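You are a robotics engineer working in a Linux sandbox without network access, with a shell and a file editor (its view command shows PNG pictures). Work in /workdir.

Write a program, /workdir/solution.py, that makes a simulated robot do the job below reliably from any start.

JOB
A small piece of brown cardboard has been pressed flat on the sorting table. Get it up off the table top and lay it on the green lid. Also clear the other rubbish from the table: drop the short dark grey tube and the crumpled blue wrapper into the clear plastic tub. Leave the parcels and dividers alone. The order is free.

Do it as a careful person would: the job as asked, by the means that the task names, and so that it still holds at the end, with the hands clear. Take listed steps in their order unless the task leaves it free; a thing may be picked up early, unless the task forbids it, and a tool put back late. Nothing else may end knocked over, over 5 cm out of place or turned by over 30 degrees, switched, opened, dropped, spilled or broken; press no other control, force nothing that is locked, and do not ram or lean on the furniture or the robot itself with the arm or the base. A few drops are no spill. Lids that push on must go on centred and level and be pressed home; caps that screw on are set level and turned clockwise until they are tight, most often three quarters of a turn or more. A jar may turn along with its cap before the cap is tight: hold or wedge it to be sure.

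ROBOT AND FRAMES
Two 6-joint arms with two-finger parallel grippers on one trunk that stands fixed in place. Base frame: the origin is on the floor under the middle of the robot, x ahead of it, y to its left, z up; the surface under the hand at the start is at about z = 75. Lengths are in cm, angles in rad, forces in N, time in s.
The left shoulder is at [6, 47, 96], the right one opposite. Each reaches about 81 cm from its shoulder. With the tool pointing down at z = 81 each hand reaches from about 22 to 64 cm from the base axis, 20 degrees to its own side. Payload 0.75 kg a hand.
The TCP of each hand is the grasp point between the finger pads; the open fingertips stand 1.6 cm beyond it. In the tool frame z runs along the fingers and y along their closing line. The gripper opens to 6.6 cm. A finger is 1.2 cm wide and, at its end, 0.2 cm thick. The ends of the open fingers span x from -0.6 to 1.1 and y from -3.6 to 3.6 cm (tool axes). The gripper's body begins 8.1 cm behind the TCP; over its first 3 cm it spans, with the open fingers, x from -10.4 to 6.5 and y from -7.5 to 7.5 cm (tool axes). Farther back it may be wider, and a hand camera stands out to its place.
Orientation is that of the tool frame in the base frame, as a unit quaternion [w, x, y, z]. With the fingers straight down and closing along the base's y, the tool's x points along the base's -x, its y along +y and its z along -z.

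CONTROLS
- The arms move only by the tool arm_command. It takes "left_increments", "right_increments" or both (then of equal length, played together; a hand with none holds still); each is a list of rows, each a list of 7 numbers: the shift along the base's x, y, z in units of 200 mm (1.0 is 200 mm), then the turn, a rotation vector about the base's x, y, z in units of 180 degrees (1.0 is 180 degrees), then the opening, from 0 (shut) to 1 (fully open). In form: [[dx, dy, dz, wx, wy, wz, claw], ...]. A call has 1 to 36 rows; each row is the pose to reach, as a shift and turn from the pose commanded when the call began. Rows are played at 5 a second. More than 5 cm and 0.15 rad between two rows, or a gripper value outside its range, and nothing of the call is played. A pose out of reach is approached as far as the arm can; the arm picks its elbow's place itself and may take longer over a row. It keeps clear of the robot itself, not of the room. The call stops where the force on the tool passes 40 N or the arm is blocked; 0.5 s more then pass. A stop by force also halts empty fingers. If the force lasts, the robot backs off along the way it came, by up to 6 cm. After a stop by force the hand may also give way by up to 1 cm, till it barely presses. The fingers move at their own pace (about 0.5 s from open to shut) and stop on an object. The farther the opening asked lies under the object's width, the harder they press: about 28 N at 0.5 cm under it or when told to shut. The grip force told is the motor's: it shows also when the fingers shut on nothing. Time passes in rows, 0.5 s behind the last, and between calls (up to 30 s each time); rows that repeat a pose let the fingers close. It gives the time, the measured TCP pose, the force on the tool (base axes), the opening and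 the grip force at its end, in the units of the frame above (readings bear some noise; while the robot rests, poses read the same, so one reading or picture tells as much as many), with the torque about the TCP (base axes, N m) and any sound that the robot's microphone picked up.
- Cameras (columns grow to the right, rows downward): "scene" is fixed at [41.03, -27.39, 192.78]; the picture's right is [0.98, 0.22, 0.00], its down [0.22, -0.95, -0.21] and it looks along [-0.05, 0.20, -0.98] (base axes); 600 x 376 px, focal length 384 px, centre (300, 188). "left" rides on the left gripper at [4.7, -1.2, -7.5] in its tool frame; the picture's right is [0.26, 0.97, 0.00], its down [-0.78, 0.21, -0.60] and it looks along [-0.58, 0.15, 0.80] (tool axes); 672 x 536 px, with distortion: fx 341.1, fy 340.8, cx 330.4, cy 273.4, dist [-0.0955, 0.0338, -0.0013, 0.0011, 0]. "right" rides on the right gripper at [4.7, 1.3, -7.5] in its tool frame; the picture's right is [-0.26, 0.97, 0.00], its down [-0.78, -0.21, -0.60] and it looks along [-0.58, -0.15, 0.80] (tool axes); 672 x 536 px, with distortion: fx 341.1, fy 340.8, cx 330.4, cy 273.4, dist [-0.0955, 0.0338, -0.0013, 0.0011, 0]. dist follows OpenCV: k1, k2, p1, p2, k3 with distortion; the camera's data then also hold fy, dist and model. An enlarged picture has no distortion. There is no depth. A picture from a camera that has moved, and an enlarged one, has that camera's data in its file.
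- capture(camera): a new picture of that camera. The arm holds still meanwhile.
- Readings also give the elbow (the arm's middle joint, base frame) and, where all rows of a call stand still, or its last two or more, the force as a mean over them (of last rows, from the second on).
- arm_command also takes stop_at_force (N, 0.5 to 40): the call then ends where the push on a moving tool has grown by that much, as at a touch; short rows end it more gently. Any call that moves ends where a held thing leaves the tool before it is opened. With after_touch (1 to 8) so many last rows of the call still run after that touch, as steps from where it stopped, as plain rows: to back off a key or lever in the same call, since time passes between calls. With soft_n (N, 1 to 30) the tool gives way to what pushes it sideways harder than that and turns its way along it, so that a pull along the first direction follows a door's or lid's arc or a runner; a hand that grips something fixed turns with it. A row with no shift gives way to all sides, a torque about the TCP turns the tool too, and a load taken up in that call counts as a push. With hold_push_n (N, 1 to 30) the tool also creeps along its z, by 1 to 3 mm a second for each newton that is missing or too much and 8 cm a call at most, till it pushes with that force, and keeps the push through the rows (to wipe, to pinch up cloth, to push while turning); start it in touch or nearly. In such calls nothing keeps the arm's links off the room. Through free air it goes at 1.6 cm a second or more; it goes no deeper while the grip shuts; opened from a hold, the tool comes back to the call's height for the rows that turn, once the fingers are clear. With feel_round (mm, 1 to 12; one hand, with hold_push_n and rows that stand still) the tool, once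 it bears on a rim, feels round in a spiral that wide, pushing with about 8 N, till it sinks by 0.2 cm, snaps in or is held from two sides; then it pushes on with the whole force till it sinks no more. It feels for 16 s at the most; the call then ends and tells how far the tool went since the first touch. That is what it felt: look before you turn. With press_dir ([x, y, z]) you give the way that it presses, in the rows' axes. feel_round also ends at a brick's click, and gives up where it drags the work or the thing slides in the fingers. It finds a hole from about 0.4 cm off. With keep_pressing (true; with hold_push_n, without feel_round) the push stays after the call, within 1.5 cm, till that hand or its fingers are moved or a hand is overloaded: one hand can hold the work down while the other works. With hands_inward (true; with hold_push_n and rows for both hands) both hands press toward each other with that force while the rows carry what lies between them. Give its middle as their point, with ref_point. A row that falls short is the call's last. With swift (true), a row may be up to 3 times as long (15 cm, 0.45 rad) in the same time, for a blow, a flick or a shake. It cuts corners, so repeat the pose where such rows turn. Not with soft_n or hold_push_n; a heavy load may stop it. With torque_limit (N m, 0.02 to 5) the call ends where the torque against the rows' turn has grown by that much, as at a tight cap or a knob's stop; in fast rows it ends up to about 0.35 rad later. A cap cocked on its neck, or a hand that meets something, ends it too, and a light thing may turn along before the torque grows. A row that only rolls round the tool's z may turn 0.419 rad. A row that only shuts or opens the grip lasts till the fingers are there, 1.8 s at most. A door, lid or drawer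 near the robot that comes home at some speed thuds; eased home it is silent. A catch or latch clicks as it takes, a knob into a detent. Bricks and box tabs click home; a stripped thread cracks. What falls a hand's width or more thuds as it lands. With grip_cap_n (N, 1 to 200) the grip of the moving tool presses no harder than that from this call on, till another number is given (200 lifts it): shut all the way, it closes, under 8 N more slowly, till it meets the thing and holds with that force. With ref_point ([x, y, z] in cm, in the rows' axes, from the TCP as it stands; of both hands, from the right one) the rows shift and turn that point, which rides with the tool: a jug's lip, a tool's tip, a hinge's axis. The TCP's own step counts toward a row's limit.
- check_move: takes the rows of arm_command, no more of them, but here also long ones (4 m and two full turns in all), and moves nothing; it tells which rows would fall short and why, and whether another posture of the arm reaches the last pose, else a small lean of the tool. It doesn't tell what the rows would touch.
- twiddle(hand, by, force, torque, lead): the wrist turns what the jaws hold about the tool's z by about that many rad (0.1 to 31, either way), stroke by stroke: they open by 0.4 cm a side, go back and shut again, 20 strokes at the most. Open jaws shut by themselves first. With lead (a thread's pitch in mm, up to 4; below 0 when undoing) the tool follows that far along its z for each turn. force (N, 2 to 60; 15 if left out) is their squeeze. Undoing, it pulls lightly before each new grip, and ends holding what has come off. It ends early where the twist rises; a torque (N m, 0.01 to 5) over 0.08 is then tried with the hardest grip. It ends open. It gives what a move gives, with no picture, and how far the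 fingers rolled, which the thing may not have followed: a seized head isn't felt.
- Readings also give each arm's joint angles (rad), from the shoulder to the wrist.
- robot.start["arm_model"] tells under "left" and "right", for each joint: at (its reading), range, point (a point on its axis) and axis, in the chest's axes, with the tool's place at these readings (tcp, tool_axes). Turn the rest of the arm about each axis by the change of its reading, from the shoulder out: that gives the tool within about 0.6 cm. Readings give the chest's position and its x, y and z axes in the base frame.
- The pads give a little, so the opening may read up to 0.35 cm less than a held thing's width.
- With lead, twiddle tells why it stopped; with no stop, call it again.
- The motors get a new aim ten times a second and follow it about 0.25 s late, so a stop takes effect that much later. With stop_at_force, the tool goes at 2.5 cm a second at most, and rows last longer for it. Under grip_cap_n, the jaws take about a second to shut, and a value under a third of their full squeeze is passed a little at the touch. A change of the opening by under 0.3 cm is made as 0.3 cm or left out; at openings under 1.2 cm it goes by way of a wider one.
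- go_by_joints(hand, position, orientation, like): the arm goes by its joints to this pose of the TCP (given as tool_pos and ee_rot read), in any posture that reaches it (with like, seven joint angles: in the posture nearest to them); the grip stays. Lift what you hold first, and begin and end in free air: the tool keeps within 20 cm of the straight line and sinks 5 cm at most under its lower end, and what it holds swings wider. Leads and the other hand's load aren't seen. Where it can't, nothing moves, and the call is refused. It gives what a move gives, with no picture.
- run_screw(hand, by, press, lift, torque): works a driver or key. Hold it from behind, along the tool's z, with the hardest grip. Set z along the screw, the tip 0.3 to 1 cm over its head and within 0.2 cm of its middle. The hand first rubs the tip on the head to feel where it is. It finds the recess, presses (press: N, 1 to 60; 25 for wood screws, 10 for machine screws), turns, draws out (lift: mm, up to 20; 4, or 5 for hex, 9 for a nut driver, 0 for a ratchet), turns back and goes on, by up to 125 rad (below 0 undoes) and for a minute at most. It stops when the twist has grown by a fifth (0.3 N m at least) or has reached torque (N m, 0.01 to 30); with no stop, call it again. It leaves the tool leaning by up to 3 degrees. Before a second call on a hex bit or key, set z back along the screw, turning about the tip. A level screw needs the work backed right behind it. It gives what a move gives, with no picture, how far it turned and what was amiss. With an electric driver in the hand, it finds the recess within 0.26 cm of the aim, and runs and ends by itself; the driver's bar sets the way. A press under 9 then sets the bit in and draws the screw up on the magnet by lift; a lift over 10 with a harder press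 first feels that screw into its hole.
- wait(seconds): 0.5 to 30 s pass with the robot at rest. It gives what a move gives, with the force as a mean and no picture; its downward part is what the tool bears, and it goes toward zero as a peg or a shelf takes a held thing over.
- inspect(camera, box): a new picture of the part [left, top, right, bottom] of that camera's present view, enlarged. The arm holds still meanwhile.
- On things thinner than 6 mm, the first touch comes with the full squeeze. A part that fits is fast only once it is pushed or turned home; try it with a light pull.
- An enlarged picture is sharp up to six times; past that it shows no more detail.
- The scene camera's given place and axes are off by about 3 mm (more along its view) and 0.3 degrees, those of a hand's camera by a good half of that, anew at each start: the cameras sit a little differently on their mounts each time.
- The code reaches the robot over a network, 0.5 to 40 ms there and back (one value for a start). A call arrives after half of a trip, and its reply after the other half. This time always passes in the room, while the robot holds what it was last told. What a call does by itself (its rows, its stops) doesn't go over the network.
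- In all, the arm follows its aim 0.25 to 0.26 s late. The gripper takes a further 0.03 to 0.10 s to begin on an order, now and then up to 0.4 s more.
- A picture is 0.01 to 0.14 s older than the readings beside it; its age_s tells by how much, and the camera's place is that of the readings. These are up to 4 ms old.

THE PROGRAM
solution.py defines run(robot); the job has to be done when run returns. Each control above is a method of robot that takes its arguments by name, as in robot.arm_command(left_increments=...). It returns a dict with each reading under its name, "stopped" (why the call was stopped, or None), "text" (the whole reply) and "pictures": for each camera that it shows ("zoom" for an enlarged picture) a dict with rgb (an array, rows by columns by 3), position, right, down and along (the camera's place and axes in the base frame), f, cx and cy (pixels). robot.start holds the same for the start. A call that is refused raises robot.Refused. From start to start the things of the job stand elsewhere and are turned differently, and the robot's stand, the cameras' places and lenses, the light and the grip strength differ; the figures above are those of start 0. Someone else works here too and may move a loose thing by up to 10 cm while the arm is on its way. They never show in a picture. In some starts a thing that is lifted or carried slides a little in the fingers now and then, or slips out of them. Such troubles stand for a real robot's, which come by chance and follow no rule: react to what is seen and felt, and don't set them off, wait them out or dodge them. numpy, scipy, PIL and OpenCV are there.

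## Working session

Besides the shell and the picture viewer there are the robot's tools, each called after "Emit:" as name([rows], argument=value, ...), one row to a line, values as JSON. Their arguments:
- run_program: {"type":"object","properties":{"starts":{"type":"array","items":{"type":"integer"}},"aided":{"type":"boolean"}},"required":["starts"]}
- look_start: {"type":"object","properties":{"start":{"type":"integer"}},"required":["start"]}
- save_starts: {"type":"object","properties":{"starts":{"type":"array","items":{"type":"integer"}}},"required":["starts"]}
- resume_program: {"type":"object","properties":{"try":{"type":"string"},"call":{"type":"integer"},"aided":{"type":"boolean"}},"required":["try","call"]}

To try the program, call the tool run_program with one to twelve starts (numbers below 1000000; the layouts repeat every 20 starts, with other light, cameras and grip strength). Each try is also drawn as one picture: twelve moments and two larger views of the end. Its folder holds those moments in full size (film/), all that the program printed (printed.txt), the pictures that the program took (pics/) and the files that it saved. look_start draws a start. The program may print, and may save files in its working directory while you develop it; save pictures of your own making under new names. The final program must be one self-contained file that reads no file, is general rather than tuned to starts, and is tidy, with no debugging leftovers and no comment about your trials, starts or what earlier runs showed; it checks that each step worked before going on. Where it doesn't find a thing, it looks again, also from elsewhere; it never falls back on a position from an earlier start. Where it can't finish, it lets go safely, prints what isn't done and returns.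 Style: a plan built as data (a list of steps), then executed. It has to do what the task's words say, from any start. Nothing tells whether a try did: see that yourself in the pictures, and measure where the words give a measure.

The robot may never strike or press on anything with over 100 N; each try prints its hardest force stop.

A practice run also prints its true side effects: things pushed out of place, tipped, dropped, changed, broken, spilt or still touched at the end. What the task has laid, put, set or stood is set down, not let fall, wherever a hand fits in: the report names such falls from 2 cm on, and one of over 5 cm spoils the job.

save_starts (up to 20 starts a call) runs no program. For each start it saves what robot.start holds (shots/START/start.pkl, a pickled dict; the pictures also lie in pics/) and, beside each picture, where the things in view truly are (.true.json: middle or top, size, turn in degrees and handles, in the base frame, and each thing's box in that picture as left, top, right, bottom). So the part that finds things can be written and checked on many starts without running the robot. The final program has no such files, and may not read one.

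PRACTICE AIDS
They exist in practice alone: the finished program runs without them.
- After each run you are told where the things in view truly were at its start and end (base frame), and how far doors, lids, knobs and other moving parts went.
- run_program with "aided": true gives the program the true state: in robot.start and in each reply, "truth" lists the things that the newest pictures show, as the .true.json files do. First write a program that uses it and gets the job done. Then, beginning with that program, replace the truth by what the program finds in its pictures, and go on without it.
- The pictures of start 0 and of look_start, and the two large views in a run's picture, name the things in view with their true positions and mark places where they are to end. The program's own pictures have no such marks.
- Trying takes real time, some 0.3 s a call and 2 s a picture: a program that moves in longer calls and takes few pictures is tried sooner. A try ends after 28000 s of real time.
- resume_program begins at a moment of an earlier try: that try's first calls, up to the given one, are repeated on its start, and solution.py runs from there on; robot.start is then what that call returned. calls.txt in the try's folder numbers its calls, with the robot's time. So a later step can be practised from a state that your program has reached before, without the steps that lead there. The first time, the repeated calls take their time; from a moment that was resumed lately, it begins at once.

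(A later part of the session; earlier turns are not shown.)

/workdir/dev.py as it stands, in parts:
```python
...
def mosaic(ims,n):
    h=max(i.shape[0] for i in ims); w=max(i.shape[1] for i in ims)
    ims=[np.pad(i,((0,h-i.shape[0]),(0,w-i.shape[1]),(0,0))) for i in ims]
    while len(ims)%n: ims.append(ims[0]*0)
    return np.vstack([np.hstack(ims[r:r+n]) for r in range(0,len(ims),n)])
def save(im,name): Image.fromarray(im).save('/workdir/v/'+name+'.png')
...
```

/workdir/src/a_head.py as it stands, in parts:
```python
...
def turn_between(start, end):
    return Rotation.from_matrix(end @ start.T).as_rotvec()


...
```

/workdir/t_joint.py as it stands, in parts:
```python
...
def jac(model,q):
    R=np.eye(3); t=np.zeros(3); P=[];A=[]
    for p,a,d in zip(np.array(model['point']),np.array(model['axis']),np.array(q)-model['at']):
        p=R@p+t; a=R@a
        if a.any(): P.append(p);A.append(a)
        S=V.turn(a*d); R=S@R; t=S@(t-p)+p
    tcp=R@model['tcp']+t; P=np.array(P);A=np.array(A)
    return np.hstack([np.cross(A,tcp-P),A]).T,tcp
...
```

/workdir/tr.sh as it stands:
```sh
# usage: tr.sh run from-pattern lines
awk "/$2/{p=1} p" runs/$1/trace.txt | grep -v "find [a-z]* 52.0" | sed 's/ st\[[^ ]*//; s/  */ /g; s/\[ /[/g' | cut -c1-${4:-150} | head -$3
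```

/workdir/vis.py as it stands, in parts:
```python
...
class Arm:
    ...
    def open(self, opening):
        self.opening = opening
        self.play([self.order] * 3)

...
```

```bash
cd /workdir && cat src_v1/c_arm.py | sed -n 60,220p; cat t_lag.py t_joint.py; cat dev.py
```

```text
                     turn(lean) @ turn(UP * (swing + yaw)) @ TOOL_DOWN)
                for swing, distance, z, yaw, *lean in first + np.outer(shares, last - first)]

    def strain(self, pose):
        """How awkward a pose is for the joints; infinite where it is out of easy reach."""
        upper, fore, hand = self.links
        wrist = pose.place - hand * pose.axes[:, 2] - self.shoulder
        span = np.linalg.norm(wrist)
        if np.hypot(*wrist[:2]) < 16 or span > 0.95 * (upper + fore):
            return np.inf
        slope = (np.arcsin(wrist[2] / span)
                 - np.arccos((span ** 2 + fore ** 2 - upper ** 2) / (2 * span * fore)))
        forearm = np.cos(slope) * heading(bearing(wrist)) + np.sin(slope) * UP
        bend = np.arccos(np.clip(forearm @ pose.axes[:, 2], -1, 1))
        if not 0.2 < bend < 2.05:
            return np.inf
        hinge = np.cross(forearm, pose.axes[:, 2]) / np.sin(bend)
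        twist, roll = np.arccos(np.clip(
            [hinge @ heading(bearing(wrist) + np.pi / 2), hinge @ pose.axes[:, 1]], -1, 1))
        if twist > 1.2 or max(roll, abs(self.polar(pose)[3])) > 2.75:
            return np.inf
        return 0.1 * roll + 0.2 * twist + 0.1 * max(0, span - 0.9 * (upper + fore))

    def play(self, poses, **options):
        claw = min(1.0, self.opening / FULL_OPENING)
        for first in range(0, len(poses), 36):
            part = poses[first:first + 36]
            rows = [np.r_[(pose.place - self.aim.place) / 20,
                          turn_between(self.aim.axes, pose.axes) / np.pi, claw].tolist()
                    for pose in part]
            self.reply = self.robot.arm_command(**{self.side + "_increments": rows}, **options)
            self.aim = part[-1]
            if self.reply["stopped"]:
                self.aim = self.pose
                raise Setback(self.reply["stopped"])

    def move(self, pose, pace=3.0, **options):
        """Go to a pose at `pace` cm a row on average, starting and ending gently."""
        samples = self.path(self.aim, pose, np.linspace(0, 1, 11))
        rows = max(max(np.linalg.norm(b.place - a.place) / pace,
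                       np.linalg.norm(turn_between(a.axes, b.axes)) / 0.09)
                   for a, b in zip(samples, samples[1:]))
        time = np.linspace(0, 1, int(10 * rows) + 2)[1:]
        self.play(self.path(self.aim, pose, time * time * (3 - 2 * time)), **options)

    def nudge(self, goal, sink=None):
        """Take up part of the way by which the soft joints trail `goal`; or sink by a set step."""
        pose = self.pose
        shift = 0.6 * np.clip(goal.place - pose.place, -2, 2)
        if sink is not None:
            shift[2] = -sink
        twist = turn(0.5 * turn_between(pose.axes, goal.axes))
        self.move(Pose(self.aim.place + shift, twist @ self.aim.axes))

    def settle(self, goal, within, pace=3.0):
        self.move(goal, pace)
        for _ in range(6):
            if np.linalg.norm(goal.place - self.pose.place) < within:
                return
            self.nudge(goal)
        if np.linalg.norm(goal.place - self.pose.place) > within + 1:
            raise Setback("the hand does not get to its place")

    def feel_down(self, goal, beyond, step=0.25):
        """Sink over `goal` till the hand bears lightly on something, or is `beyond` below it."""
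        friction = max(self.upthrust, 5.0)
        for _ in range(int((self.pose.place[2] - goal.place[2] + beyond + 2.5) / step)):
            before = self.pose.place[2]
            if before < goal.place[2] - beyond:
                return False
            self.nudge(goal, sink=step)
            sunk = before - self.pose.place[2]
            if self.upthrust > friction + (4 if sunk < 0.4 * step else 9):
                self.move(self.aim.shifted(UP * min(0.3, (self.upthrust - friction) / 40)))
                return True
            if sunk > 0.8 * step:
                friction = max(friction, min(self.upthrust, friction + 1.5))
        return True

    def open(self, opening):
        self.opening = opening
        self.play([self.aim] * 3)

    def shut(self, force):
        self.opening = 0.0
        self.play([self.aim] * 6, grip_cap_n=force)
        for _ in range(4):
            before = self.width
            self.play([self.aim] * 2)
            if before - self.width < 0.05:
                return

    def rise(self, z):
        if self.aim.place[2] < z:
            self.move(Pose(at_height(self.aim.place, z), self.aim.axes), 2.0)

    def park(self):
        """Go up and out to the side, clear of the table and of the scene camera's view."""
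        self.set_skew(np.eye(3))
        rest = Pose(np.array([24.0, 62.0 * self.sign, 106.0]), turn(UP * 0.7 * self.sign) @ TOOL_DOWN)
        if apart(self.aim.place, rest.place) > 2:
            self.rise(TUB_RIM + 10)
            self.move(rest)
from t_joint import *
import sys
M,D=pickle.load(open(f'runs/{sys.argv[1]}/moves.pkl','rb')); side=sys.argv[2]
np.set_printoptions(floatmode='fixed',sign=' ')
q0=None
for x in [x for x in D if x['side']==side][int(sys.argv[3]):int(sys.argv[4])]:
    r=x['r'];q=r[side+'_joint angles']; J,tcp=jac(M[side],q)
    e=np.r_[x['aim'][0]-x['pose'][0],V.turn_between(x['pose'][1],x['aim'][1])]
    tau=-J.T@np.r_[np.array(r[side+'_contact_force'])/100,r[side+'_torque']]
    print(x['n'],'%2d'%x['rows'],e[:3],np.degrees(e[3:]),'lag',np.degrees(np.linalg.solve(J,e)),'q',np.delete(q,2))
from dev import *
import vis as V
np.set_printoptions(precision=2,suppress=True,linewidth=220)
def jac(model,q):
    R=np.eye(3); t=np.zeros(3); P=[];A=[]
    for p,a,d in zip(np.array(model['point']),np.array(model['axis']),np.array(q)-model['at']):
        p=R@p+t; a=R@a
        if a.any(): P.append(p);A.append(a)
        S=V.turn(a*d); R=S@R; t=S@(t-p)+p
    tcp=R@model['tcp']+t; P=np.array(P);A=np.array(A)
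    return np.hstack([np.cross(A,tcp-P),A]).T,tcp
if __name__=='__main__':
  ims=[np.full((400,460,3),255,np.uint8) for k in range(6)]
  for im in ims:
    for v in range(-3,4): cv2.line(im,(0,200-60*v),(450,200-60*v),(200,200,200))
    cv2.line(im,(230,0),(230,400),(200,200,200))
  for i in (25,26,27,29,32,33,35,36,37,38):
    M,D=pickle.load(open(f'runs/010_start{i}/moves.pkl','rb'))
    for side in('left','right'):
        d=[x for x in D if x['side']==side]; W=[];Q=[]
        for x in d:
            q=x['r'][side+'_joint angles']; J,tcp=jac(M[side],q)
            e=np.r_[x['aim'][0]-x['pose'][0],V.turn_between(x['pose'][1],x['aim'][1])]
            W.append(np.linalg.solve(J,e)); Q.append(np.delete(q,2))
        W=np.degrees(W)[1:]; dQ=np.degrees(np.diff(Q,axis=0))
        print(i,side[0],'+',np.array([np.median(W[dQ[:,k]>.5,k]) for k in range(6)]),'-',np.array([np.median(W[dQ[:,k]<-.5,k]) for k in range(6)]))
        for k in range(6): [cv2.circle(ims[k],(int(230+40*np.arcsinh(a*4)),int(200-60*b)),1,(200,0,0) if side=='left' else (0,0,200)) for a,b in zip(dQ[:,k],W[:,k])]
  save(mosaic(ims,3),'joint')
import pickle,json,numpy as np,cv2
from PIL import Image
def start(i): return pickle.load(open(f'/workdir/shots/{i}/start.pkl','rb'))
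def truth(i):
    d={}
    for c in ['scene','left','right']:
        for t in json.load(open(f'/workdir/shots/{i}/pics/000_{c}.true.json'))['things']: d.setdefault(t['name'],t)
    return d
def project(p,P):
    P=np.asarray(P,float); d=P-np.asarray(p['position'])
    z=d@np.asarray(p['along']); x=d@np.asarray(p['right'])/z; y=d@np.asarray(p['down'])/z
    if p.get('dist') is not None:
        k1,k2,p1,p2,k3=p['dist']; r2=x*x+y*y; k=1+k1*r2+k2*r2**2+k3*r2**3
        x,y=x*k+2*p1*x*y+p2*(r2+2*x*x), y*k+p1*(r2+2*y*y)+2*p2*x*y
    u=p['f']*x+p['cx']; v=p.get('fy',p['f'])*y+p['cy']
    return np.stack([np.where(z>0,u,-1e4),np.where(z>0,v,-1e4)],-1)
def ortho(p,z=75,xr=(0,90),yr=(-70,60),s=4):
    xs=np.arange(xr[1],xr[0],-1/s); ys=np.arange(yr[1],yr[0],-1/s)
    X,Y=np.meshgrid(xs,ys,indexing='ij')
    uv=project(p,np.stack([X,Y,X*0+z],-1)).astype(np.float32)-0.5
    return cv2.remap(p['rgb'],uv[...,0],uv[...,1],cv2.INTER_LINEAR)
def mosaic(ims,n):
    h=max(i.shape[0] for i in ims); w=max(i.shape[1] for i in ims)
    ims=[np.pad(i,((0,h-i.shape[0]),(0,w-i.shape[1]),(0,0))) for i in ims]
    while len(ims)%n: ims.append(ims[0]*0)
    return np.vstack([np.hstack(ims[r:r+n]) for r in range(0,len(ims),n)])
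def save(im,name): Image.fromarray(im).save('/workdir/v/'+name+'.png')
def loadpic(path):
    p=json.load(open(path[:-4]+'.json')); p={k:(np.array(v) if isinstance(v,list) else v) for k,v in p.items()}
    p['rgb']=np.array(Image.open(path).convert('RGB')); return p
```

```bash
cd /workdir && ls runs | tail -40; cat runs/010_start23/printed.txt; cat runs/010_start34/printed.txt; cat runs/010_start37/printed.txt; sh tr.sh 010_start37 "^straddle cardboard" 40 200
```

```text
007_start1
007_start11
007_start13
007_start15
007_start2
007_start3
007_start4
007_start5
007_start6
007_start7
007_start8
007_start9
008_start0
008_start1
008_start2
008_start6
009_start23
009_start24
009_start25
009_start27
009_start28
009_start29
009_start30
009_start31
009_start32
009_start33
009_start34
009_start35
010_start23
010_start25
010_start26
010_start27
010_start29
010_start32
010_start33
010_start34
010_start35
010_start36
010_start37
010_start38
tube, carry_to_tub: the tub does not stay in its place
tube, straddle: stopped in row 2 (left hand): the force on the tool passed its limit at 40 N (the readings are from after the stop); the commanded pose is now the measured one
tube, carry_to_tub: row 1 steps farther than a row can; nothing moved
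tube, line_up: it is not where it was seen
tube, carry_to_tub: the tub does not stay in its place
tube, carry_to_tub: row 1 steps farther than a row can; nothing moved
wrapper, carry_to_tub: row 1 steps farther than a row can; nothing moved
wrapper, carry_to_tub: row 1 steps farther than a row can; nothing moved
wrapper, carry_to_tub: the hand does not get to its place
wrapper, survey: the wrapper is nowhere to be seen
wrapper, survey: the wrapper is nowhere to be seen
wrapper, survey: the wrapper is nowhere to be seen
wrapper, survey: the wrapper is nowhere to be seen
Not done: the wrapper could not be brought to the tub.
tube, line_up: it is not where it was seen
tube, confirm: the tube is nowhere to be seen
cardboard, straddle: stopped in row 2 (right hand): the force on the tool passed its limit at 40 N (the readings are from after the stop); the commanded pose is now the measured one
Done: the tube and the wrapper are in the tub, and the cardboard lies on the lid.
tube, line_up: it is not where it was seen
cardboard, straddle: the fingers do not come down beside it
cardboard, straddle: the fingers do not come down beside it
cardboard, straddle: the fingers do not come down beside it
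cardboard, take: it is not between the fingers, which read 0.03 cm
cardboard, take: it is not between the fingers, which read 0.0 cm
cardboard, straddle: the fingers do not come down beside it
cardboard, take: it is not between the fingers, which read 0.0 cm
Not done: the cardboard could not be brought to the lid.
straddle cardboard lid
 121 149.9 r 2 [30.57, -27.68, 78.05] F [-11.4, -7.2, 2.7] g 6.6 0.1 miss [-0.17 -0.07 0.05] [0.2 1.1 0.1]
 122 capture right ca[30.7,-27.2,75.2]110/0 sp[57.4,12.2,76.2]-98/90 pl[56.5,8.4,81.2]-98/0 cr[56.4,7.6,77.6]163/0
 find cardboard 2.5 [30.84 -27.66 75.4 ] 111.5
feel_down
 123 151.0 r 2 [30.49, -27.51, 77.94] F [-8.7, -7.6, 6.2] g 6.6 0.0 miss [-0.21 -0.23 0.14] [-0.3 1.3 0.1]
 124 151.9 r 2 [30.32, -27.51, 77.76] F [2.0, 0.8, 6.5] g 6.6 0.1 miss [-0.38 -0.23 0.07] [-0.4 1.5 0.3]
 125 152.9 r 2 [30.25, -27.55, 77.57] F [4.0, 2.6, 5.1] g 6.6 0.1 miss [-0.45 -0.27 0.06] [-0.6 1.7 0.2]
 126 153.8 r 2 [30.16, -27.59, 77.39] F [3.9, 1.8, 5.1] g 6.6 0.0 miss [-0.54 -0.31 0.07] [-0.6 1.7 0.2]
 127 154.8 r 2 [30.09, -27.63, 77.11] F [1.4, 1.2, 5.3] g 6.6 0.1 miss [-0.61 -0.35 -0.03] [-0.7 1.7 0.2]
 128 155.7 r 2 [30.35, -27.44, 76.97] F [-8.9, -8.1, 5.3] g 6.6 0.2 miss [-0.35 -0.16 0.11] [-0.6 1.4 0.3]
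 129 156.6 r 2 [30.36, -27.45, 76.87] F [2.3, 1.0, 4.9] g 6.6 0.1 miss [-0.34 -0.17 0.15] [-0.6 1.3 0.3]
 130 157.5 r 2 [30.37, -27.48, 76.83] F [5.3, 2.4, 13.5] g 6.56 0.0 miss [-0.33 -0.2 0.21] [-0.5 1.2 0.5]
 131 158.2 r 1 [30.05, -27.7, 76.91] F [0.0, 1.9, -5.3] g 6.6 0.3 
 feel_down -> True
 132 capture right ca[30.7,-27.2,75.2]110/0 sp[57.4,12.2,76.2]-98/90 pl[56.5,8.4,81.2]-98/0 cr[56.4,7.6,77.6]163/0
 find cardboard 2.5 [30.79 -27.69 75.4 ] 111.5
 133 159.5 r 3 [30.48, -27.56, 78.19] F [10.3, 6.5, -6.1] g 6.6 0.0 miss [-0.16 -0.24 0.19] [-0.3 1.1 0.3]
 134 160.4 r 2 [30.26, -27.6, 78.11] F [4.9, 3.1, 7.1] g 6.6 0.0 miss [-0.38 -0.28 0.11] [-0.7 1.6 0.3]
 135 161.5 r 2 [30.02, -27.67, 78.0] F [4.6, 3.6, 5.3] g 6.6 0.0 miss [-0.62 -0.35 0. ] [-0.8 1.8 0.5]
 136 162.4 r 2 [30.43, -27.38, 78.2] F [-1.0, -1.2, -7.0] g 6.6 0.0 miss [-0.21 -0.06 0.2 ] [-0.2 1. 0.3]
 137 163.4 r 2 [30.23, -27.46, 78.14] F [1.3, 0.8, 5.6] g 6.6 0.1 miss [-0.41 -0.14 0.14] [-0.6 1.5 0.5]
 138 164.3 r 2 [30.09, -27.55, 78.07] F [4.8, 2.8, 5.7] g 6.6 0.1 miss [-0.55 -0.23 0.07] [-0.8 1.6 0.5]
 139 capture right ca[30.5,-27.3,75.2]110/0 sp[57.4,12.2,76.2]-98/90 pl[56.5,8.4,81.2]-98/0 cr[56.4,7.6,77.6]163/0
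 find cardboard 2.5 [30.64 -27.77 75.4 ] 111.5
feel_down
 140 165.3 r 2 [29.9, -27.68, 77.85] F [4.7, 1.8, 6.0] g 6.6 0.0 miss [-0.59 -0.28 0.03] [-0.8 1.7 0.5]
 141 166.2 r 2 [29.82, -27.79, 77.7] F [2.4, 1.6, 5.9] g 6.6 0.2 miss [-0.67 -0.39 0.1 ] [-0.9 1.9 0.5]
 142 167.2 r 2 [30.09, -27.58, 77.49] F [-9.4, -6.2, 5.2] g 6.6 0.1 miss [-0.4 -0.18 0.04] [-0.6 1.4 0.5]
 143 168.1 r 2 [30.1, -27.57, 77.41] F [3.2, 2.3, 6.4] g 6.6 0.1 miss [-0.39 -0.17 0.17] [-0.6 1.3 0.5]
 144 169.0 r 2 [29.99, -27.65, 77.16] F [4.1, 2.5, 6.7] g 6.6 0.1 miss [-0.5 -0.25 0. ] [-0.8 1.6 0.7]
 145 169.9 r 2 [29.93, -27.71, 76.92] F [5.9, 3.9, 5.2] g 6.6 0.0 miss [-0.56 -0.31 0.01] [-0.8 1.4 0.5]
 146 170.8 r 2 [29.95, -27.42, 76.84] F [-10.1, -8.4, 10.5] g 6.53 0.1 miss [-0.54 -0.02 0.17] [-0.1 1.5 -0.5]
 147 171.8 r 2 [30.02, -27.4, 76.83] F [-13.6, -7.5, 15.9] g 6.49 0.1 miss [-0.47 -0. 0.24] [-0.4 1.4 0.1]
 148 172.5 r 1 [29.77, -27.6, 76.94] F [0.1, 3.2, -3.7] g 6.6 0.5 
 feel_down -> True
 149 capture right ca[30.5,-27.3,75.2]110/0 sp[57.4,12.2,76.2]-98/90 pl[56.5,8.4,81.2]-98/0 cr[56.4,7.6,77.6]163/0
 find cardboard 2.5 [30.58 -27.81 75.4 ] 113.0
 150 173.7 r 3 [30.27, -27.59, 78.18] F [13.0, 8.1, -6.4] g 6.6 0.1 miss [-0.16 -0.15 0.18] [-0.3 1.2 0.4]
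 151 174.7 r 2 [30.0, -27.81, 78.2] F [10.7, 6.7, -4.8] g 6.6 0.0 miss [-0.43 -0.37 0.2 ] [-0.5 1.4 0.3]
```

```bash
cd /workdir && cat > t_tau.py <<'E'
from t_joint import *
ims=[np.full((400,460,3),255,np.uint8) for k in range(6)]
for im in ims:
    for v in range(-3,4): cv2.line(im,(0,200-60*v),(450,200-60*v),(200,200,200))
    cv2.line(im,(230,0),(230,400),(200,200,200))
for i in (25,26,27,29,32,33,35,36,37,38):
    M,D=pickle.load(open(f'runs/010_start{i}/moves.pkl','rb'))
    for side in('left','right'):
        d=[x for x in D if x['side']==side]; W=[];Q=[];T=[]
        if len(d)<20: continue
        for x in d:
            r=x['r'];q=r[side+'_joint angles']; J,tcp=jac(M[side],q)
            e=np.r_[x['aim'][0]-x['pose'][0],V.turn_between(x['pose'][1],x['aim'][1])]
            W.append(np.linalg.solve(J,e)); Q.append(np.delete(q,2))
            T.append(-J.T@np.r_[np.array(r[side+'_contact_force'])/100,r[side+'_torque']])
        T=np.array(T)
        dW=np.degrees(np.diff(W,axis=0)); dQ=np.degrees(np.diff(Q,axis=0)); dT=np.diff(T,axis=0)
        ok=np.abs(dQ).max(1)<3
        k=np.array([dW[ok,j]@dT[ok,j]/(dT[ok,j]@dT[ok,j]) for j in range(6)])
        print(i,side[0],'deg/Nm',k,'res',(dW[ok]-k*dT[ok]).std(0),'+',np.array([np.median(T[1:][dQ[:,k]>.5,k]) for k in range(6)]),'-',np.array([np.median(T[1:][dQ[:,k]<-.5,k]) for k in range(6)]))
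        for k in range(6): [cv2.circle(ims[k],(int(230+(50 if k<3 else 300)*a),int(200-60*b)),1,(200,0,0) if side=='left' else (0,0,200)) for a,b in zip(dT[ok,k],dW[ok,k])]
save(mosaic(ims,3),'joint')
E
python t_tau.py
```

```text
25 l deg/Nm [ 0.16  0.16  0.07 -0.07  0.1   1.64] res [0.14 0.87 0.33 0.13 0.41 0.22] + [ 0.36 -0.83  2.85 -0.05 -0.21 -0.02] - [-0.49 -1.74 -4.91  0.04  0.01 -0.01]
25 r deg/Nm [0.2  0.24 0.09 0.42 0.04 2.  ] res [0.15 0.83 0.29 0.24 0.39 0.32] + [ 0.49 -0.77  2.9  -0.2  -0.34 -0.02] - [-0.34 -1.95 -4.32 -0.06  0.23 -0.02]
26 l deg/Nm [0.1  0.11 0.11 0.59 0.05 0.98] res [0.11 0.63 0.25 0.59 0.42 0.68] + [ 0.18 -1.24  2.85 -0.01 -1.44  0.  ] - [-0.25 -4.3  -5.12  0.03 -1.33 -0.04]
26 r deg/Nm [0.15 0.05 0.09 0.38 0.08 2.22] res [0.09 0.59 0.23 0.24 0.37 0.37] + [ 0.17 -1.22  2.8  -0.08  0.21  0.  ] - [-0.15 -1.04 -5.72  0.08  0.33  0.02]
27 l deg/Nm [ 0.23  0.16  0.09 -0.1   0.05  1.67] res [0.11 0.75 0.22 0.24 0.36 0.3 ] + [ 0.59  2.01  2.81 -0.02 -0.03  0.04] - [-0.11 -0.89 -4.63  0.03  0.44  0.  ]
27 r deg/Nm [ 0.28  0.15  0.1   0.32 -0.01 -0.13] res [0.16 0.98 0.24 0.25 0.53 0.29] + [0.33 1.61 3.36 0.1  0.13 0.02] - [-0.48 -0.21 -4.98  0.    0.45  0.03]
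29 l deg/Nm [ 0.24  0.21  0.08  0.9   0.08 -2.02] res [0.14 0.56 0.27 0.29 0.49 0.36] + [ 0.16  1.16  2.85  0.02 -0.58  0.01] - [-0.15 -3.61 -4.12 -0.06 -0.23 -0.02]
29 r deg/Nm [0.19 0.11 0.09 0.46 0.01 0.63] res [0.17 0.95 0.44 0.28 0.55 0.29] + [ 0.25  0.64  2.55  0.07 -1.28  0.  ] - [-0.17 -1.11 -4.1   0.06  0.09 -0.03]
32 l deg/Nm [ 0.22  0.17  0.1   0.31 -0.01 -3.09] res [0.16 0.72 0.25 0.23 0.33 0.29] + [ 0.31 -0.65  2.05 -0.04  0.12  0.02] - [-0.21 -3.15 -3.45  0.06 -0.04 -0.01]
32 r deg/Nm [ 0.2   0.14  0.11  0.4   0.01 -0.08] res [0.16 0.79 0.29 0.27 0.46 0.32] + [ 0.39 -0.09  2.61 -0.12 -2.52 -0.02] - [-1.47 -0.18 -4.18  0.05  0.23  0.  ]
33 l deg/Nm [0.11 0.23 0.07 0.03 0.03 1.01] res [0.17 1.15 0.3  0.23 0.34 0.31] + [ 0.27 -0.27  3.9  -0.    0.2  -0.01] - [-0.37 -0.68 -4.17 -0.    0.27  0.02]
33 r deg/Nm [0.23 0.11 0.08 0.26 0.02 0.6 ] res [0.12 0.61 0.3  0.2  0.41 0.25] + [ 0.27  1.93  3.04  0.21 -2.71  0.01] - [-0.7  -0.69 -4.3  -0.18  0.29 -0.03]
35 l deg/Nm [-0.01  0.13  0.1   0.05 -0.01  1.56] res [0.15 1.01 0.39 0.26 0.44 0.3 ] + [ 0.16 -1.05  3.2  -0.47 -0.24  0.01] - [-0.25 -3.61 -5.36  0.29 -0.45  0.  ]
35 r deg/Nm [ 0.31  0.14  0.11  0.54  0.12 -1.12] res [0.15 0.33 0.22 0.24 0.33 0.17] + [ 0.16 -0.14  1.85  0.21  0.19 -0.  ] - [-0.27 -3.47 -3.75  0.13  0.08  0.01]
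36 l deg/Nm [ 0.22  0.1   0.09  0.39 -0.01 -0.4 ] res [0.09 0.9  0.34 0.25 0.33 0.3 ] + [ 0.07 -0.57  3.64  0.06 -0.73  0.01] - [-0.07 -0.06 -4.54 -0.11  0.14 -0.  ]
36 r deg/Nm [0.15 0.1  0.08 0.05 0.04 0.74] res [0.14 0.93 0.38 0.18 0.39 0.22] + [ 0.46 -0.6   2.86  0.01 -3.99 -0.02] - [-0.35 -1.81 -4.85  0.08  0.2   0.02]
37 l deg/Nm [ 0.05  0.16  0.1  -0.01  0.04  0.53] res [0.14 0.76 0.23 0.27 0.4  0.35] + [ 0.2   0.42  3.17 -0.07 -0.05  0.01] - [-0.17 -0.88 -4.76 -0.   -1.3  -0.01]
37 r deg/Nm [0.25 0.21 0.12 0.39 0.07 1.02] res [0.13 0.7  0.19 0.26 0.41 0.42] + [ 0.33  1.41  2.73 -0.02  0.48 -0.01] - [-0.37 -1.58 -4.6   0.08  0.27  0.03]
38 l deg/Nm [ 0.05  0.15  0.08  0.13 -0.02  1.3 ] res [0.19 1.19 0.35 0.19 0.36 0.26] + [ 0.43 -0.76  4.25  0.04 -1.64  0.02] - [-0.21  0.28 -4.45  0.06  0.83 -0.02]
38 r deg/Nm [ 0.15  0.06  0.1   0.77  0.03 -1.38] res [0.17 0.95 0.34 0.28 0.44 0.64] + [ 0.25  0.79  2.74  0.05 -2.13  0.05] - [-0.45 -3.43 -4.46 -0.05  0.21  0.02]
```

View /workdir/v/joint.png

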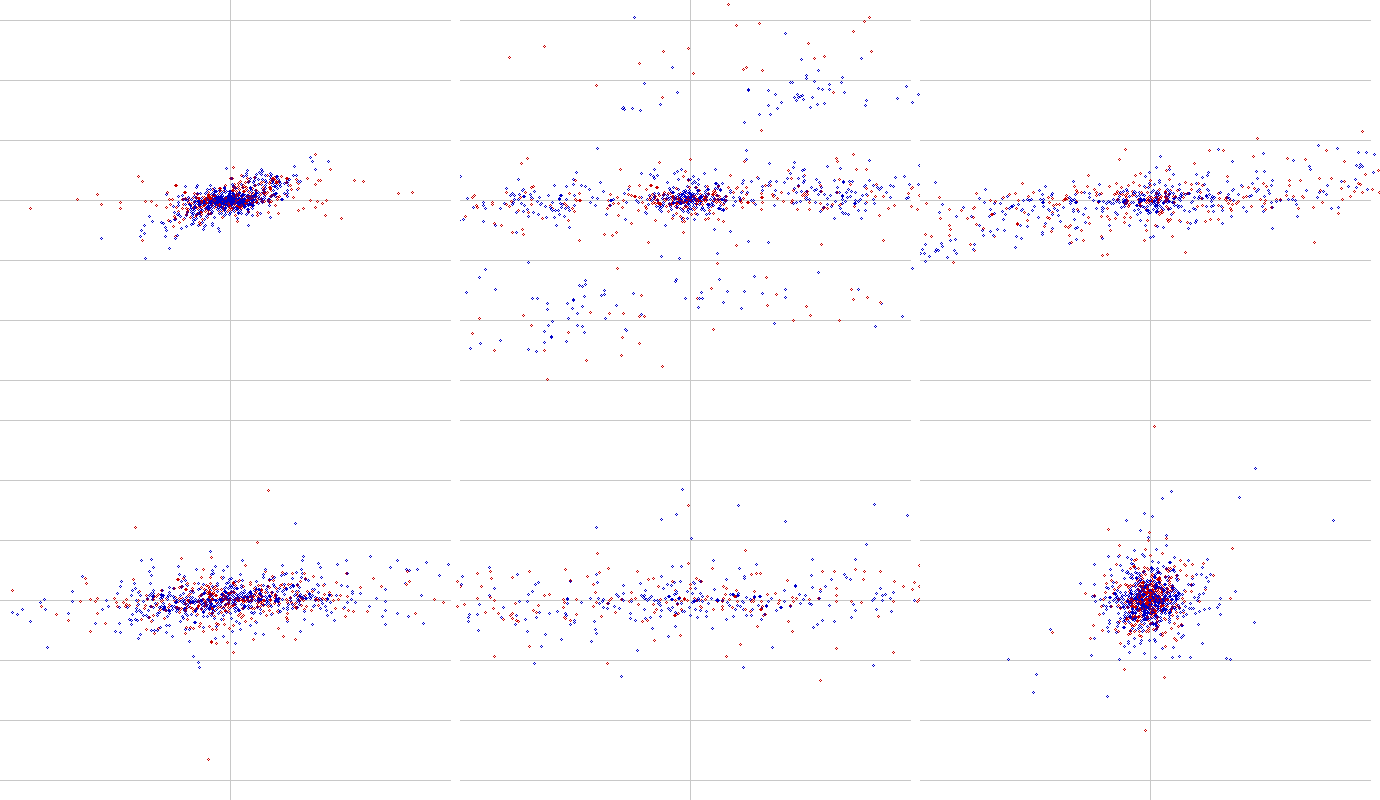

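```bash
cd /workdir && cat > t_band.py <<'E'
from t_joint import *
import sys,glob
ALL=[[] for k in range(6)]
for f in sorted(glob.glob(f'runs/{sys.argv[1]}_start*/moves.pkl')):
    M,D=pickle.load(open(f,'rb'))
    for side in('left','right'):
        d=[x for x in D if x['side']==side]; W=[];Q=[];Rr=[];Z=[]
        if len(d)<20: continue
        for x in d:
            r=x['r'];q=r[side+'_joint angles']; J,tcp=jac(M[side],q)
            e=np.r_[x['aim'][0]-x['pose'][0],V.turn_between(x['pose'][1],x['aim'][1])]
            W.append(np.linalg.solve(J,e)); Q.append(np.delete(q,2)); Rr.append(np.linalg.norm(J[:3,0])); Z.append(r[side+'_contact_force'][2])
        dW=np.degrees(np.diff(W,axis=0)); dQ=np.degrees(np.diff(Q,axis=0))
        out=[]
        for k in range(6):
            ok=[n for n in range(1,len(dQ)) if dQ[n,k]*dQ[n-1,k]<0 and min(abs(dQ[n-1:n+1,k]))>.1 and abs(dQ[n]).max()<6 and max(Z[n:n+2])<9]
            b=[dW[n,k]*np.sign(dQ[n,k])/2 for n in ok]; ALL[k]+=b
            out.append(np.median(b) if b else np.nan)
            if k==1: s=' '.join(f'{Rr[n]:.0f}:{v:.2f}' for n,v in list(zip(ok,b))[:8])
        print(f[5:17],side[0],np.array(out),s)
for k in range(6): print(k,len(ALL[k]),np.percentile(ALL[k],[2,10,25,50,75,90,98]))
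E
python t_band.py 010
```

```text
010_start23/ l [ 0.09  1.    0.37 -0.03  0.1  -0.03] 41:1.17 41:-0.16 41:0.97 69:0.04 39:0.93 39:0.95 39:0.99 40:1.14
010_start23/ r [0.18 0.98 0.19 0.07 0.16 0.04] 36:0.98
010_start25/ l [ 0.14  1.06  0.34 -0.04  0.09 -0.03] 63:0.81 52:0.80 53:1.43 63:1.30
010_start25/ r [0.16 0.56 0.33 0.17 0.09 0.07] 42:1.17 42:-0.05
010_start26/ l [ 0.09  0.54  0.43 -0.08  0.22  0.03] 43:1.08 70:-0.01
010_start26/ r [ nan 0.02 0.27 0.12 0.   0.31] 46:0.02
010_start27/ l [0.12 0.35 0.37 0.07 0.14 0.12] 66:0.35
010_start27/ r [ 0.09  1.05  0.35  0.01 -0.06 -0.02] 42:1.17 41:1.18 41:1.08 40:1.11 39:1.01 39:0.98 39:1.04 39:0.98
010_start29/ l [ 0.15  1.28  0.16  0.05 -0.03  0.11] 47:1.28
010_start29/ r [0.09 1.26 0.21 0.09 0.11 0.15] 54:1.52 27:0.99
010_start32/ l [ 0.15  0.95  0.32 -0.07  0.15 -0.03] 39:1.14 36:1.11 67:0.79 68:0.32
010_start32/ r [0.07 0.8  0.25 0.04 0.03 0.04] 37:0.99 37:-0.05 37:0.80 37:0.47 38:0.95
010_start33/ l [ 0.13  1.17  0.2   0.16 -0.13  0.12] 37:0.99 55:1.08 55:1.20 55:1.45 54:1.14 54:0.29 54:1.52 54:1.31
010_start33/ r [0.09 1.05 0.28 0.02 0.02 0.05] 47:1.05 46:0.27 46:1.39
010_start34/ l [ 0.1   0.75  0.33 -0.05 -0.02  0.11] 39:1.01 38:1.04 67:0.05 52:0.13 52:1.37 52:0.27 53:1.15 68:0.49
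010_start34/ r [0.21 0.81 0.25 0.04 0.19 0.13] 31:1.25 55:0.37
010_start35/ l [ 0.11  1.18  0.43 -0.03  0.21  0.03] 46:1.06 46:0.19 46:1.17 47:1.25 56:1.18 53:1.34 58:1.20
010_start35/ r [ 0.13   nan  0.3  -0.13  0.02 -0.06] 
010_start36/ l [0.12 1.63 0.4  0.16 0.27 0.06] 56:1.63
010_start36/ r [ 0.08  0.98  0.4  -0.    0.13 -0.11] 37:1.26 38:0.98 38:0.92
010_start37/ l [ 0.09  1.26  0.39 -0.05 -0.01 -0.04] 44:1.36 50:1.26 49:1.24
010_start37/ r [ 0.14  0.79  0.42  0.   -0.07 -0.08] 30:0.92 31:0.80 31:0.78 31:0.81 31:0.76 31:0.83 31:0.86 29:0.80
010_start38/ l [0.13 0.94 0.31 0.09 0.   0.1 ] 40:0.94 57:0.11 51:1.47 51:0.82 51:0.65 52:1.23 51:0.87 51:1.28
010_start38/ r [ 0.03  1.04  0.    0.03  0.2  -0.21] 34:1.04
0 185 [-0.06 -0.01  0.06  0.12  0.15  0.21  0.26]
1 157 [-0.03  0.29  0.76  0.97  1.14  1.29  1.5 ]
2 336 [-0.08  0.07  0.24  0.36  0.45  0.57  0.69]
3 322 [-0.28 -0.14 -0.07  0.02  0.14  0.24  0.37]
4 286 [-0.29 -0.18 -0.1   0.03  0.18  0.33  0.49]
5 352 [-0.42 -0.2  -0.12  0.02  0.15  0.26  0.44]
```

```bash
cd /workdir && sh tr.sh 010_start23 "^take tube" 60 190; echo; sh tr.sh 010_start34 "^carry_to_tub tube" 70 190 | grep -v "find.*None"
```

```text
take tube tub
 30 35.8 l 3 [38.0, 21.97, 76.52] F [5.7, -4.9, 1.8] g 1.62 8.1 
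 31 36.7 l 2 [38.0, 21.97, 76.52] F [5.4, -3.2, 1.6] g 1.62 7.5 
 32 38.6 l 7 [37.98, 21.99, 79.77] F [-1.3, 1.3, -9.5] g 1.62 7.9 miss [-0.02 0.02 0.05] [-0.1 -0.3 -0.1]
carry_to_tub tube tub
 33 39.8 l 3 [39.47, 20.81, 80.0] F [-11.8, 9.6, 1.6] g 1.62 7.7 miss [-0.06 0.09 0.23] [-0.2 -0.1 0.1]
 34 42.1 l 9 [40.03, 20.3, 94.21] F [-2.0, 2.2, -9.7] g 1.62 8.0 miss [0.56 -0.51 -0.1 ] [-0.2 -0.1 0.1]
has_moved tub
 35 inspect scene ca[34.1,-21.4,75.2]-173/0 sp[39.5,20.7,93.5]-61/89 pl[58.0,6.4,81.2]-113/0 cr[25.7,9.4,77.2]123/0
 find tub 12.0 [58.38 5.71 87.5 ] 156.5
 has_moved -> False
 36 46.0 l 16 [57.78, 5.99, 93.86] F [-18.2, 14.9, -0.8] g 1.62 8.0 miss [0.23 0.05 -0.45] [-0.2 0.8 -0.7]
 37 46.9 l 2 [57.24, 5.93, 92.5] F [16.9, -14.0, 0.6] g 1.62 7.6 miss [-0.31 -0.01 -0.81] [0. 1.2 -0.8]
 38 48.0 l 2 [57.34, 5.75, 92.91] F [2.8, -1.7, -3.9] g 1.62 8.1 miss [-0.21 -0.19 -0.4 ] [-0.1 0.6 -0.8]
has_moved tub
 39 inspect scene ca[34.1,-21.4,75.2]-173/0 sp[58.0,6.7,91.5]-129/130 pl[58.0,6.4,81.2]-113/0 cr[25.7,9.4,77.2]123/0
 find tub 12.0 [59.89 2.27 87.5 ] 64.0
 has_moved -> True
 40 49.1 l 2 [57.16, 5.48, 93.01] F [-6.0, 5.2, -6.5] g 1.62 7.9 miss [-0.18 -0.27 0.1 ] [-0.4 0.1 -0.5]
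 41 50.0 l 2 [56.72, 5.19, 93.49] F [-2.6, 2.0, -8.8] g 1.62 8.2 miss [-0.44 -0.29 -1. ] [0.4 1.5 -1.1]
has_moved tub
 42 inspect scene ca[34.1,-21.4,75.2]-173/0 sp[57.3,6.1,92.2]-130/129 pl[58.0,6.4,81.2]-113/0 cr[25.7,9.4,77.2]123/0
 find tub 12.0 [59.99 2.43 87.5 ] 66.8
 has_moved -> False
 43 51.4 l 3 [58.73, 2.69, 93.38] F [-18.5, 16.5, -1.0] g 1.62 7.7 miss [-0.19 0.04 -1.11] [0.6 1.3 -0.8]
 44 52.3 l 2 [58.68, 2.36, 93.28] F [14.0, -11.1, 2.6] g 1.62 8.4 miss [-0.24 -0.29 -0.21] [-0.2 0.5 -0.9]
has_moved tub
 45 inspect scene ca[34.1,-21.4,75.2]-173/0 sp[59.6,3.3,91.9]-130/138 pl[58.0,6.4,81.2]-113/0 cr[25.7,9.4,77.2]123/0
 find tub 12.0 [58.41 5.61 87.5 ] -22.4
 has_moved -> True
 46 53.4 l 2 [58.46, 2.09, 93.16] F [12.7, -10.9, 2.4] g 1.62 8.0 miss [-0.22 -0.27 -0.12] [-0.3 0.2 -0.8]
 47 54.4 l 2 [58.24, 1.89, 93.8] F [-9.5, 9.1, -5.8] g 1.62 7.8 miss [-0.22 -0.2 -0.69] [0.2 0.8 -1. ]
has_moved tub
 48 inspect scene ca[34.1,-21.4,75.2]-173/0 sp[59.2,2.7,92.5]-132/138 pl[58.0,6.4,81.2]-113/0 cr[25.7,9.4,77.2]123/0
 find tub 12.0 [59.85 2.28 87.5 ] 63.2
 has_moved -> True
SETBACK the tub does not stay in its place
recover
 49 55.5 l 2 [58.27, 1.81, 93.98] F [-10.2, 8.4, -5.3] g 1.62 7.8 
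 50 59.7 l 18 [38.1, 22.4, 96.29] F [13.6, -10.4, 1.8] g 1.62 7.0 miss [0.1 0.43 1.31] [0. -0.4 0.3]
 51 61.6 l 7 [37.76, 22.25, 78.56] F [4.3, -1.8, 5.4] g 1.62 7.2 miss [-0.24 0.28 0.04] [0.3 0.1 -0. ]
feel_down
 52 62.5 l 2 [37.68, 22.26, 77.87] F [-9.5, 8.4, 4.4] g 1.62 7.9 miss [-0.32 0.29 -0.44] [0.3 0.4 -0.1]
 53 63.6 l 2 [38.03, 21.76, 77.52] F [-10.9, 9.5, 4.4] g 1.62 7.7 miss [0.03 -0.21 -0.1 ] [-0.4 -0.4 0.2]
 54 64.6 l 2 [37.97, 21.97, 77.23] F [-12.0, 8.7, 3.5] g 1.62 7.3 miss [-0.03 0. -0.04] [-0. 0.3 0.1]
 55 65.5 l 2 [37.46, 22.37, 76.66] F [5.1, -2.6, 8.8] g 1.62 7.8 miss [-0.54 0.4 -0.32] [0.7 0.6 -0.3]
 56 66.4 l 2 [37.62, 22.27, 76.55] F [-12.2, 9.4, 15.4] g 1.65 8.3 miss [-0.38 0.3 0.14] [0.2 0.2 -0. ]
 57 67.3 l 2 [37.81, 22.15, 76.51] F [-22.7, 17.5, 23.9] g 1.62 7.5 miss [-0.19 0.18 0.21] [0.1 0.1 -0.2]
 58 68.0 l 1 [37.68, 22.24, 76.53] F [14.5, -11.2, -0.2] g 1.62 7.7 
 feel_down -> True
 59 69.4 l 3 [37.63, 22.25, 76.54] F [11.9, -11.5, -2.0] g 3.05 0.0 
 60 72.3 l 12 [37.89, 22.1, 97.31] F [-1.9, 1.4, -9.9] g 3.11 0.2 miss [0.26 -0.15 -0.19] [0.5 0.5 0.1]
 61 75.4 l 13 [29.05, 49.33, 106.87] F [12.0, 0.6, 5.8] g 3.11 0.2 miss [0.15 0.02 0.89] [-1.6 -0.3 0.2]
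survey tube tub
 62 capture scene ca[34.1,-21.4,75.2]-173/0 sp[37.3,22.7,75.8]-59/90 pl[58.0,6.4,81.2]-113/0 cr[25.7,9.4,77.2]123/0
 63 inspect scene ca[34.1,-21.4,75.2]-173/0 sp[37.3,22.7,75.8]-59/90 pl[58.0,6.4,81.2]-113/0 cr[25.7,9.4,77.2]123/0
 find tub 4.0 [58.44 5.64 87.5 ] 156.4
 64 inspect scene ca[34.1,-21.4,75.2]-173/0 sp[37.3,22.7,75.8]-59/90 pl[58.0,6.4,81.2]-113/0 cr[25.7,9.4,77.2]123/0
 find tube 4.0 [37.85 21.91 75.85] -149.1
line_up tube tub

carry_to_tub tube tub
 47 60.7 l 6 [41.41, 18.47, 80.43] F [-14.2, 9.7, 1.4] g 1.63 9.0 miss [0.05 0.02 0.17] [0.2 -0.2 -0.3]
 48 63.0 l 9 [42.16, 18.28, 94.43] F [-1.9, 1.0, -9.8] g 1.63 9.3 miss [0.75 -0.19 -0.06] [0.3 -0.1 0.4]
has_moved tub
 49 inspect scene ca[27.7,-22.2,75.2]0/0 sp[41.6,17.9,93.1]-55/92 pl[65.0,13.8,81.2]-124/0 cr[29.2,0.6,77.2]53/0
 find tub 12.0 [65.32 12.69 87.5 ] 145.8
 has_moved -> False
 50 67.1 l 17 [64.33, 14.2, 93.82] F [-16.5, 6.9, 0.8] g 1.63 9.5 miss [0.1 -0.04 -0.67] [-0.3 0.5 -0.8]
 51 68.2 l 2 [64.02, 14.41, 92.8] F [15.4, -7.5, 0.2] g 1.63 8.7 miss [-0.21 0.17 -0.69] [-0.4 1.2 -0.3]
 52 69.3 l 2 [64.06, 14.04, 93.24] F [-6.0, 3.8, -4.8] g 1.63 9.2 miss [-0.17 -0.2 -0.25] [-0.5 0.4 -0.6]
has_moved tub
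 53 inspect scene ca[27.7,-22.2,75.2]0/0 sp[63.3,12.2,91.0]-123/141 pl[65.0,13.8,81.2]-124/0 cr[29.2,0.6,77.2]53/0
 find tub 12.0 [65.72 12.47 87.5 ] 146.3
 has_moved -> False
 drop [-0.52 66.78 93.24 -0. -0.42 -0.72 0. ]
let_go tube tub
 54 70.8 l 3 [64.08, 14.02, 93.31] F [4.1, -1.4, -2.3] g 3.71 0.0 heard: thud
confirm tube tub
survey tube tub
 55 72.2 l 4 [63.85, 13.66, 96.2] F [-2.5, 1.5, -8.6] g 3.71 0.1 miss [-0.23 -0.36 -1.3 ] [0.1 1.4 -0.5]
 56 77.1 l 22 [29.02, 49.67, 108.67] F [10.9, 2.2, 5.6] g 3.71 0.0 miss [0.14 0.36 2.69] [-2.1 -1.4 -0. ]
 57 capture scene ca[27.7,-22.2,75.2]0/0 sp[65.0,13.1,76.2]34/90 pl[65.0,13.8,81.2]-124/0 cr[29.2,0.6,77.2]53/0
 58 inspect scene ca[27.7,-22.2,75.2]0/0 sp[65.0,13.1,76.2]34/90 pl[65.0,13.8,81.2]-124/0 cr[29.2,0.6,77.2]53/0
 find tub 4.0 [65.29 12.65 87.5 ] 145.9
 59 inspect scene ca[27.7,-22.2,75.2]0/0 sp[65.0,13.1,76.2]34/90 pl[65.0,13.8,81.2]-124/0 cr[29.2,0.6,77.2]53/0
 60 inspect scene ca[27.7,-22.2,75.2]0/0 sp[65.0,13.1,76.2]34/90 pl[65.0,13.8,81.2]-124/0 cr[29.2,0.6,77.2]53/0
 61 inspect scene ca[27.7,-22.2,75.2]0/0 sp[65.0,13.1,76.2]34/90 pl[65.0,13.8,81.2]-124/0 cr[29.2,0.6,77.2]53/0
 62 inspect scene ca[27.7,-22.2,75.2]0/0 sp[65.0,13.1,76.2]34/90 pl[65.0,13.8,81.2]-124/0 cr[29.2,0.6,77.2]53/0
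 63 inspect scene ca[27.7,-22.2,75.2]0/0 sp[65.0,13.1,76.2]34/90 pl[65.0,13.8,81.2]-124/0 cr[29.2,0.6,77.2]53/0
 64 inspect scene ca[27.7,-22.2,75.2]0/0 sp[65.0,13.1,76.2]34/90 pl[65.0,13.8,81.2]-124/0 cr[29.2,0.6,77.2]53/0
 65 inspect scene ca[27.7,-22.2,75.2]0/0 sp[65.0,13.1,76.2]34/90 pl[65.0,13.8,81.2]-124/0 cr[29.2,0.6,77.2]53/0
 66 inspect scene ca[27.7,-22.2,75.2]0/0 sp[65.0,13.1,76.2]34/90 pl[65.0,13.8,81.2]-124/0 cr[29.2,0.6,77.2]53/0
 67 inspect scene ca[27.7,-22.2,75.2]0/0 sp[65.0,13.1,76.2]34/90 pl[65.0,13.8,81.2]-124/0 cr[29.2,0.6,77.2]53/0
 68 inspect scene ca[27.7,-22.2,75.2]0/0 sp[65.0,13.1,76.2]34/90 pl[65.0,13.8,81.2]-124/0 cr[29.2,0.6,77.2]53/0
 69 82.7 l 9 [30.03, 30.36, 101.57] F [2.1, -0.1, 6.9] g 3.71 0.1 miss [0.03 0.36 -0.43] [-0.8 0.8 0.9]
 70 capture left ca[27.7,-22.2,75.2]0/0 sp[65.0,13.1,76.2]34/90 pl[65.0,13.8,81.2]-124/0 cr[29.2,0.6,77.2]53/0
 71 85.9 l 11 [30.09, 5.08, 101.54] F [-12.3, 18.8, -8.8] g 3.71 0.0 miss [0.09 0.08 -0.46] [0.6 0.6 0.3]
 72 capture left ca[27.7,-22.2,75.2]0/0 sp[65.0,13.1,76.2]34/90 pl[65.0,13.8,81.2]-124/0 cr[29.2,0.6,77.2]53/0
 73 88.3 l 8 [44.99, 17.91, 101.72] F [-8.7, 4.8, -3.9] g 3.71 0.1 miss [-0.01 -0.09 -0.28] [0.1 0.5 0.3]
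 74 capture left ca[27.7,-22.2,75.2]0/0 sp[65.0,13.1,76.2]34/90 pl[65.0,13.8,81.2]-124/0 cr[29.2,0.6,77.2]53/0
 75 92.3 l 16 [29.07, 49.77, 106.91] F [11.5, 1.9, 4.9] g 3.71 0.0 miss [0.19 0.46 0.93] [-0.8 -0.5 -0. ]
 76 95.8 r 15 [29.69, -30.44, 101.4] F [-8.9, -7.8, -3.8] g 6.6 0.0 miss [-0.31 -0.44 -0.6 ] [1. 1.6 -0.5]
 77 capture right ca[27.7,-22.2,75.2]0/0 sp[65.0,13.1,76.2]34/90 pl[65.0,13.8,81.2]-124/0 cr[29.2,0.6,77.2]53/0
 78 98.8 r 11 [30.35, -4.88, 101.68] F [-11.0, -20.4, -8.2] g 6.6 0.2 miss [0.35 0.12 -0.32] [-0.3 -0.1 0. ]
 79 capture right ca[27.7,-22.2,75.2]0/0 sp[65.0,13.1,76.2]34/90 pl[65.0,13.8,81.2]-124/0 cr[29.2,0.6,77.2]53/0
 80 101.1 r 8 [45.09, -18.03, 101.37] F [-6.1, -3.6, -8.1] g 6.6 0.1 miss [0.09 -0.03 -0.63] [0.2 0.8 0.1]
 81 capture right ca[27.7,-22.2,75.2]0/0 sp[65.0,13.1,76.2]34/90 pl[65.0,13.8,81.2]-124/0 cr[29.2,0.6,77.2]53/0
 82 106.7 r 24 [23.89, -62.29, 107.03] F [10.9, -8.0, 5.9] g 6.6 0.0 miss [0.31 -0.48 1.05] [1.5 -1.3 -0. ]
SETBACK the tube is nowhere to be seen
SETBACK the tube is nowhere to be seen
recover
 83 107.6 l 2 [28.89, 49.79, 106.82] F [5.3, 0.6, 0.5] g 3.71 0.0 
survey tube tub
 84 capture scene ca[27.7,-22.2,75.2]0/0 sp[65.0,13.1,76.2]34/90 pl[65.0,13.8,81.2]-124/0 cr[29.2,0.6,77.2]53/0
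```

```bash
cd /workdir && ls runs/010_start23/pics | head -40 | tr '\n' ' '; echo; ls runs/010_start34/pics | grep png | tr '\n' ' '; head -45 runs/010_start23/calls.txt | tail -12
```

```text
000_left.json 000_left.png 000_right.json 000_right.png 000_scene.json 000_scene.png 004_scene.json 004_scene.png 005_zoom.json 005_zoom.png 006_zoom.json 006_zoom.png 010_left.json 010_left.png 013_left.json 013_left.png 017_left.json 017_left.png 021_left.json 021_left.png 042_zoom.json 042_zoom.png 047_zoom.json 047_zoom.png 050_zoom.json 050_zoom.png 053_zoom.json 053_zoom.png 057_zoom.json 057_zoom.png 074_scene.json 074_scene.png 075_zoom.json 075_zoom.png 076_zoom.json 076_zoom.png 080_left.json 080_left.png 084_left.json 084_left.png 
000_left.png 000_right.png 000_scene.png 004_scene.png 005_zoom.png 006_zoom.png 010_left.png 013_left.png 017_left.png 022_scene.png 023_zoom.png 024_zoom.png 028_left.png 031_left.png 034_left.png 042_left.png 059_zoom.png 064_zoom.png 069_scene.png 070_zoom.png 071_zoom.png 072_zoom.png 073_zoom.png 074_zoom.png 075_zoom.png 076_zoom.png 077_zoom.png 078_zoom.png 079_zoom.png 080_zoom.png 083_left.png 085_left.png 088_left.png 092_right.png 094_right.png 097_right.png 101_scene.png 102_zoom.png 103_zoom.png 104_zoom.png 105_zoom.png 106_zoom.png 107_zoom.png 108_zoom.png 109_zoom.png 110_zoom.png 111_zoom.png 112_zoom.png 114_left.png 117_left.png 119_left.png 122_scene.png 123_zoom.png 124_zoom.png 129_left.png 133_left.png 138_left.png 145_left.png 163_zoom.png 167_zoom.png 172_scene.png 173_zoom.png 174_zoom.png 175_scene.png 176_zoom.png 177_zoom.png 180_right.png 182_right.png 186_right.png 189_right.png 198_scene.png 199_zoom.png 200_zoom.png 203_right.png 205_right.png 207_right.png 210_right.png 217_right.png 221_zoom.png 224_zoom.png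 233_scene.png 234_zoom.png 235_zoom.png 34 42.1 s arm_command
35 42.1 s inspect
36 46.0 s arm_command
37 46.9 s arm_command
38 48.0 s arm_command
39 48.0 s inspect
40 49.1 s arm_command
41 50.0 s arm_command
42 50.0 s inspect
43 51.4 s arm_command
44 52.3 s arm_command
45 52.3 s inspect
```

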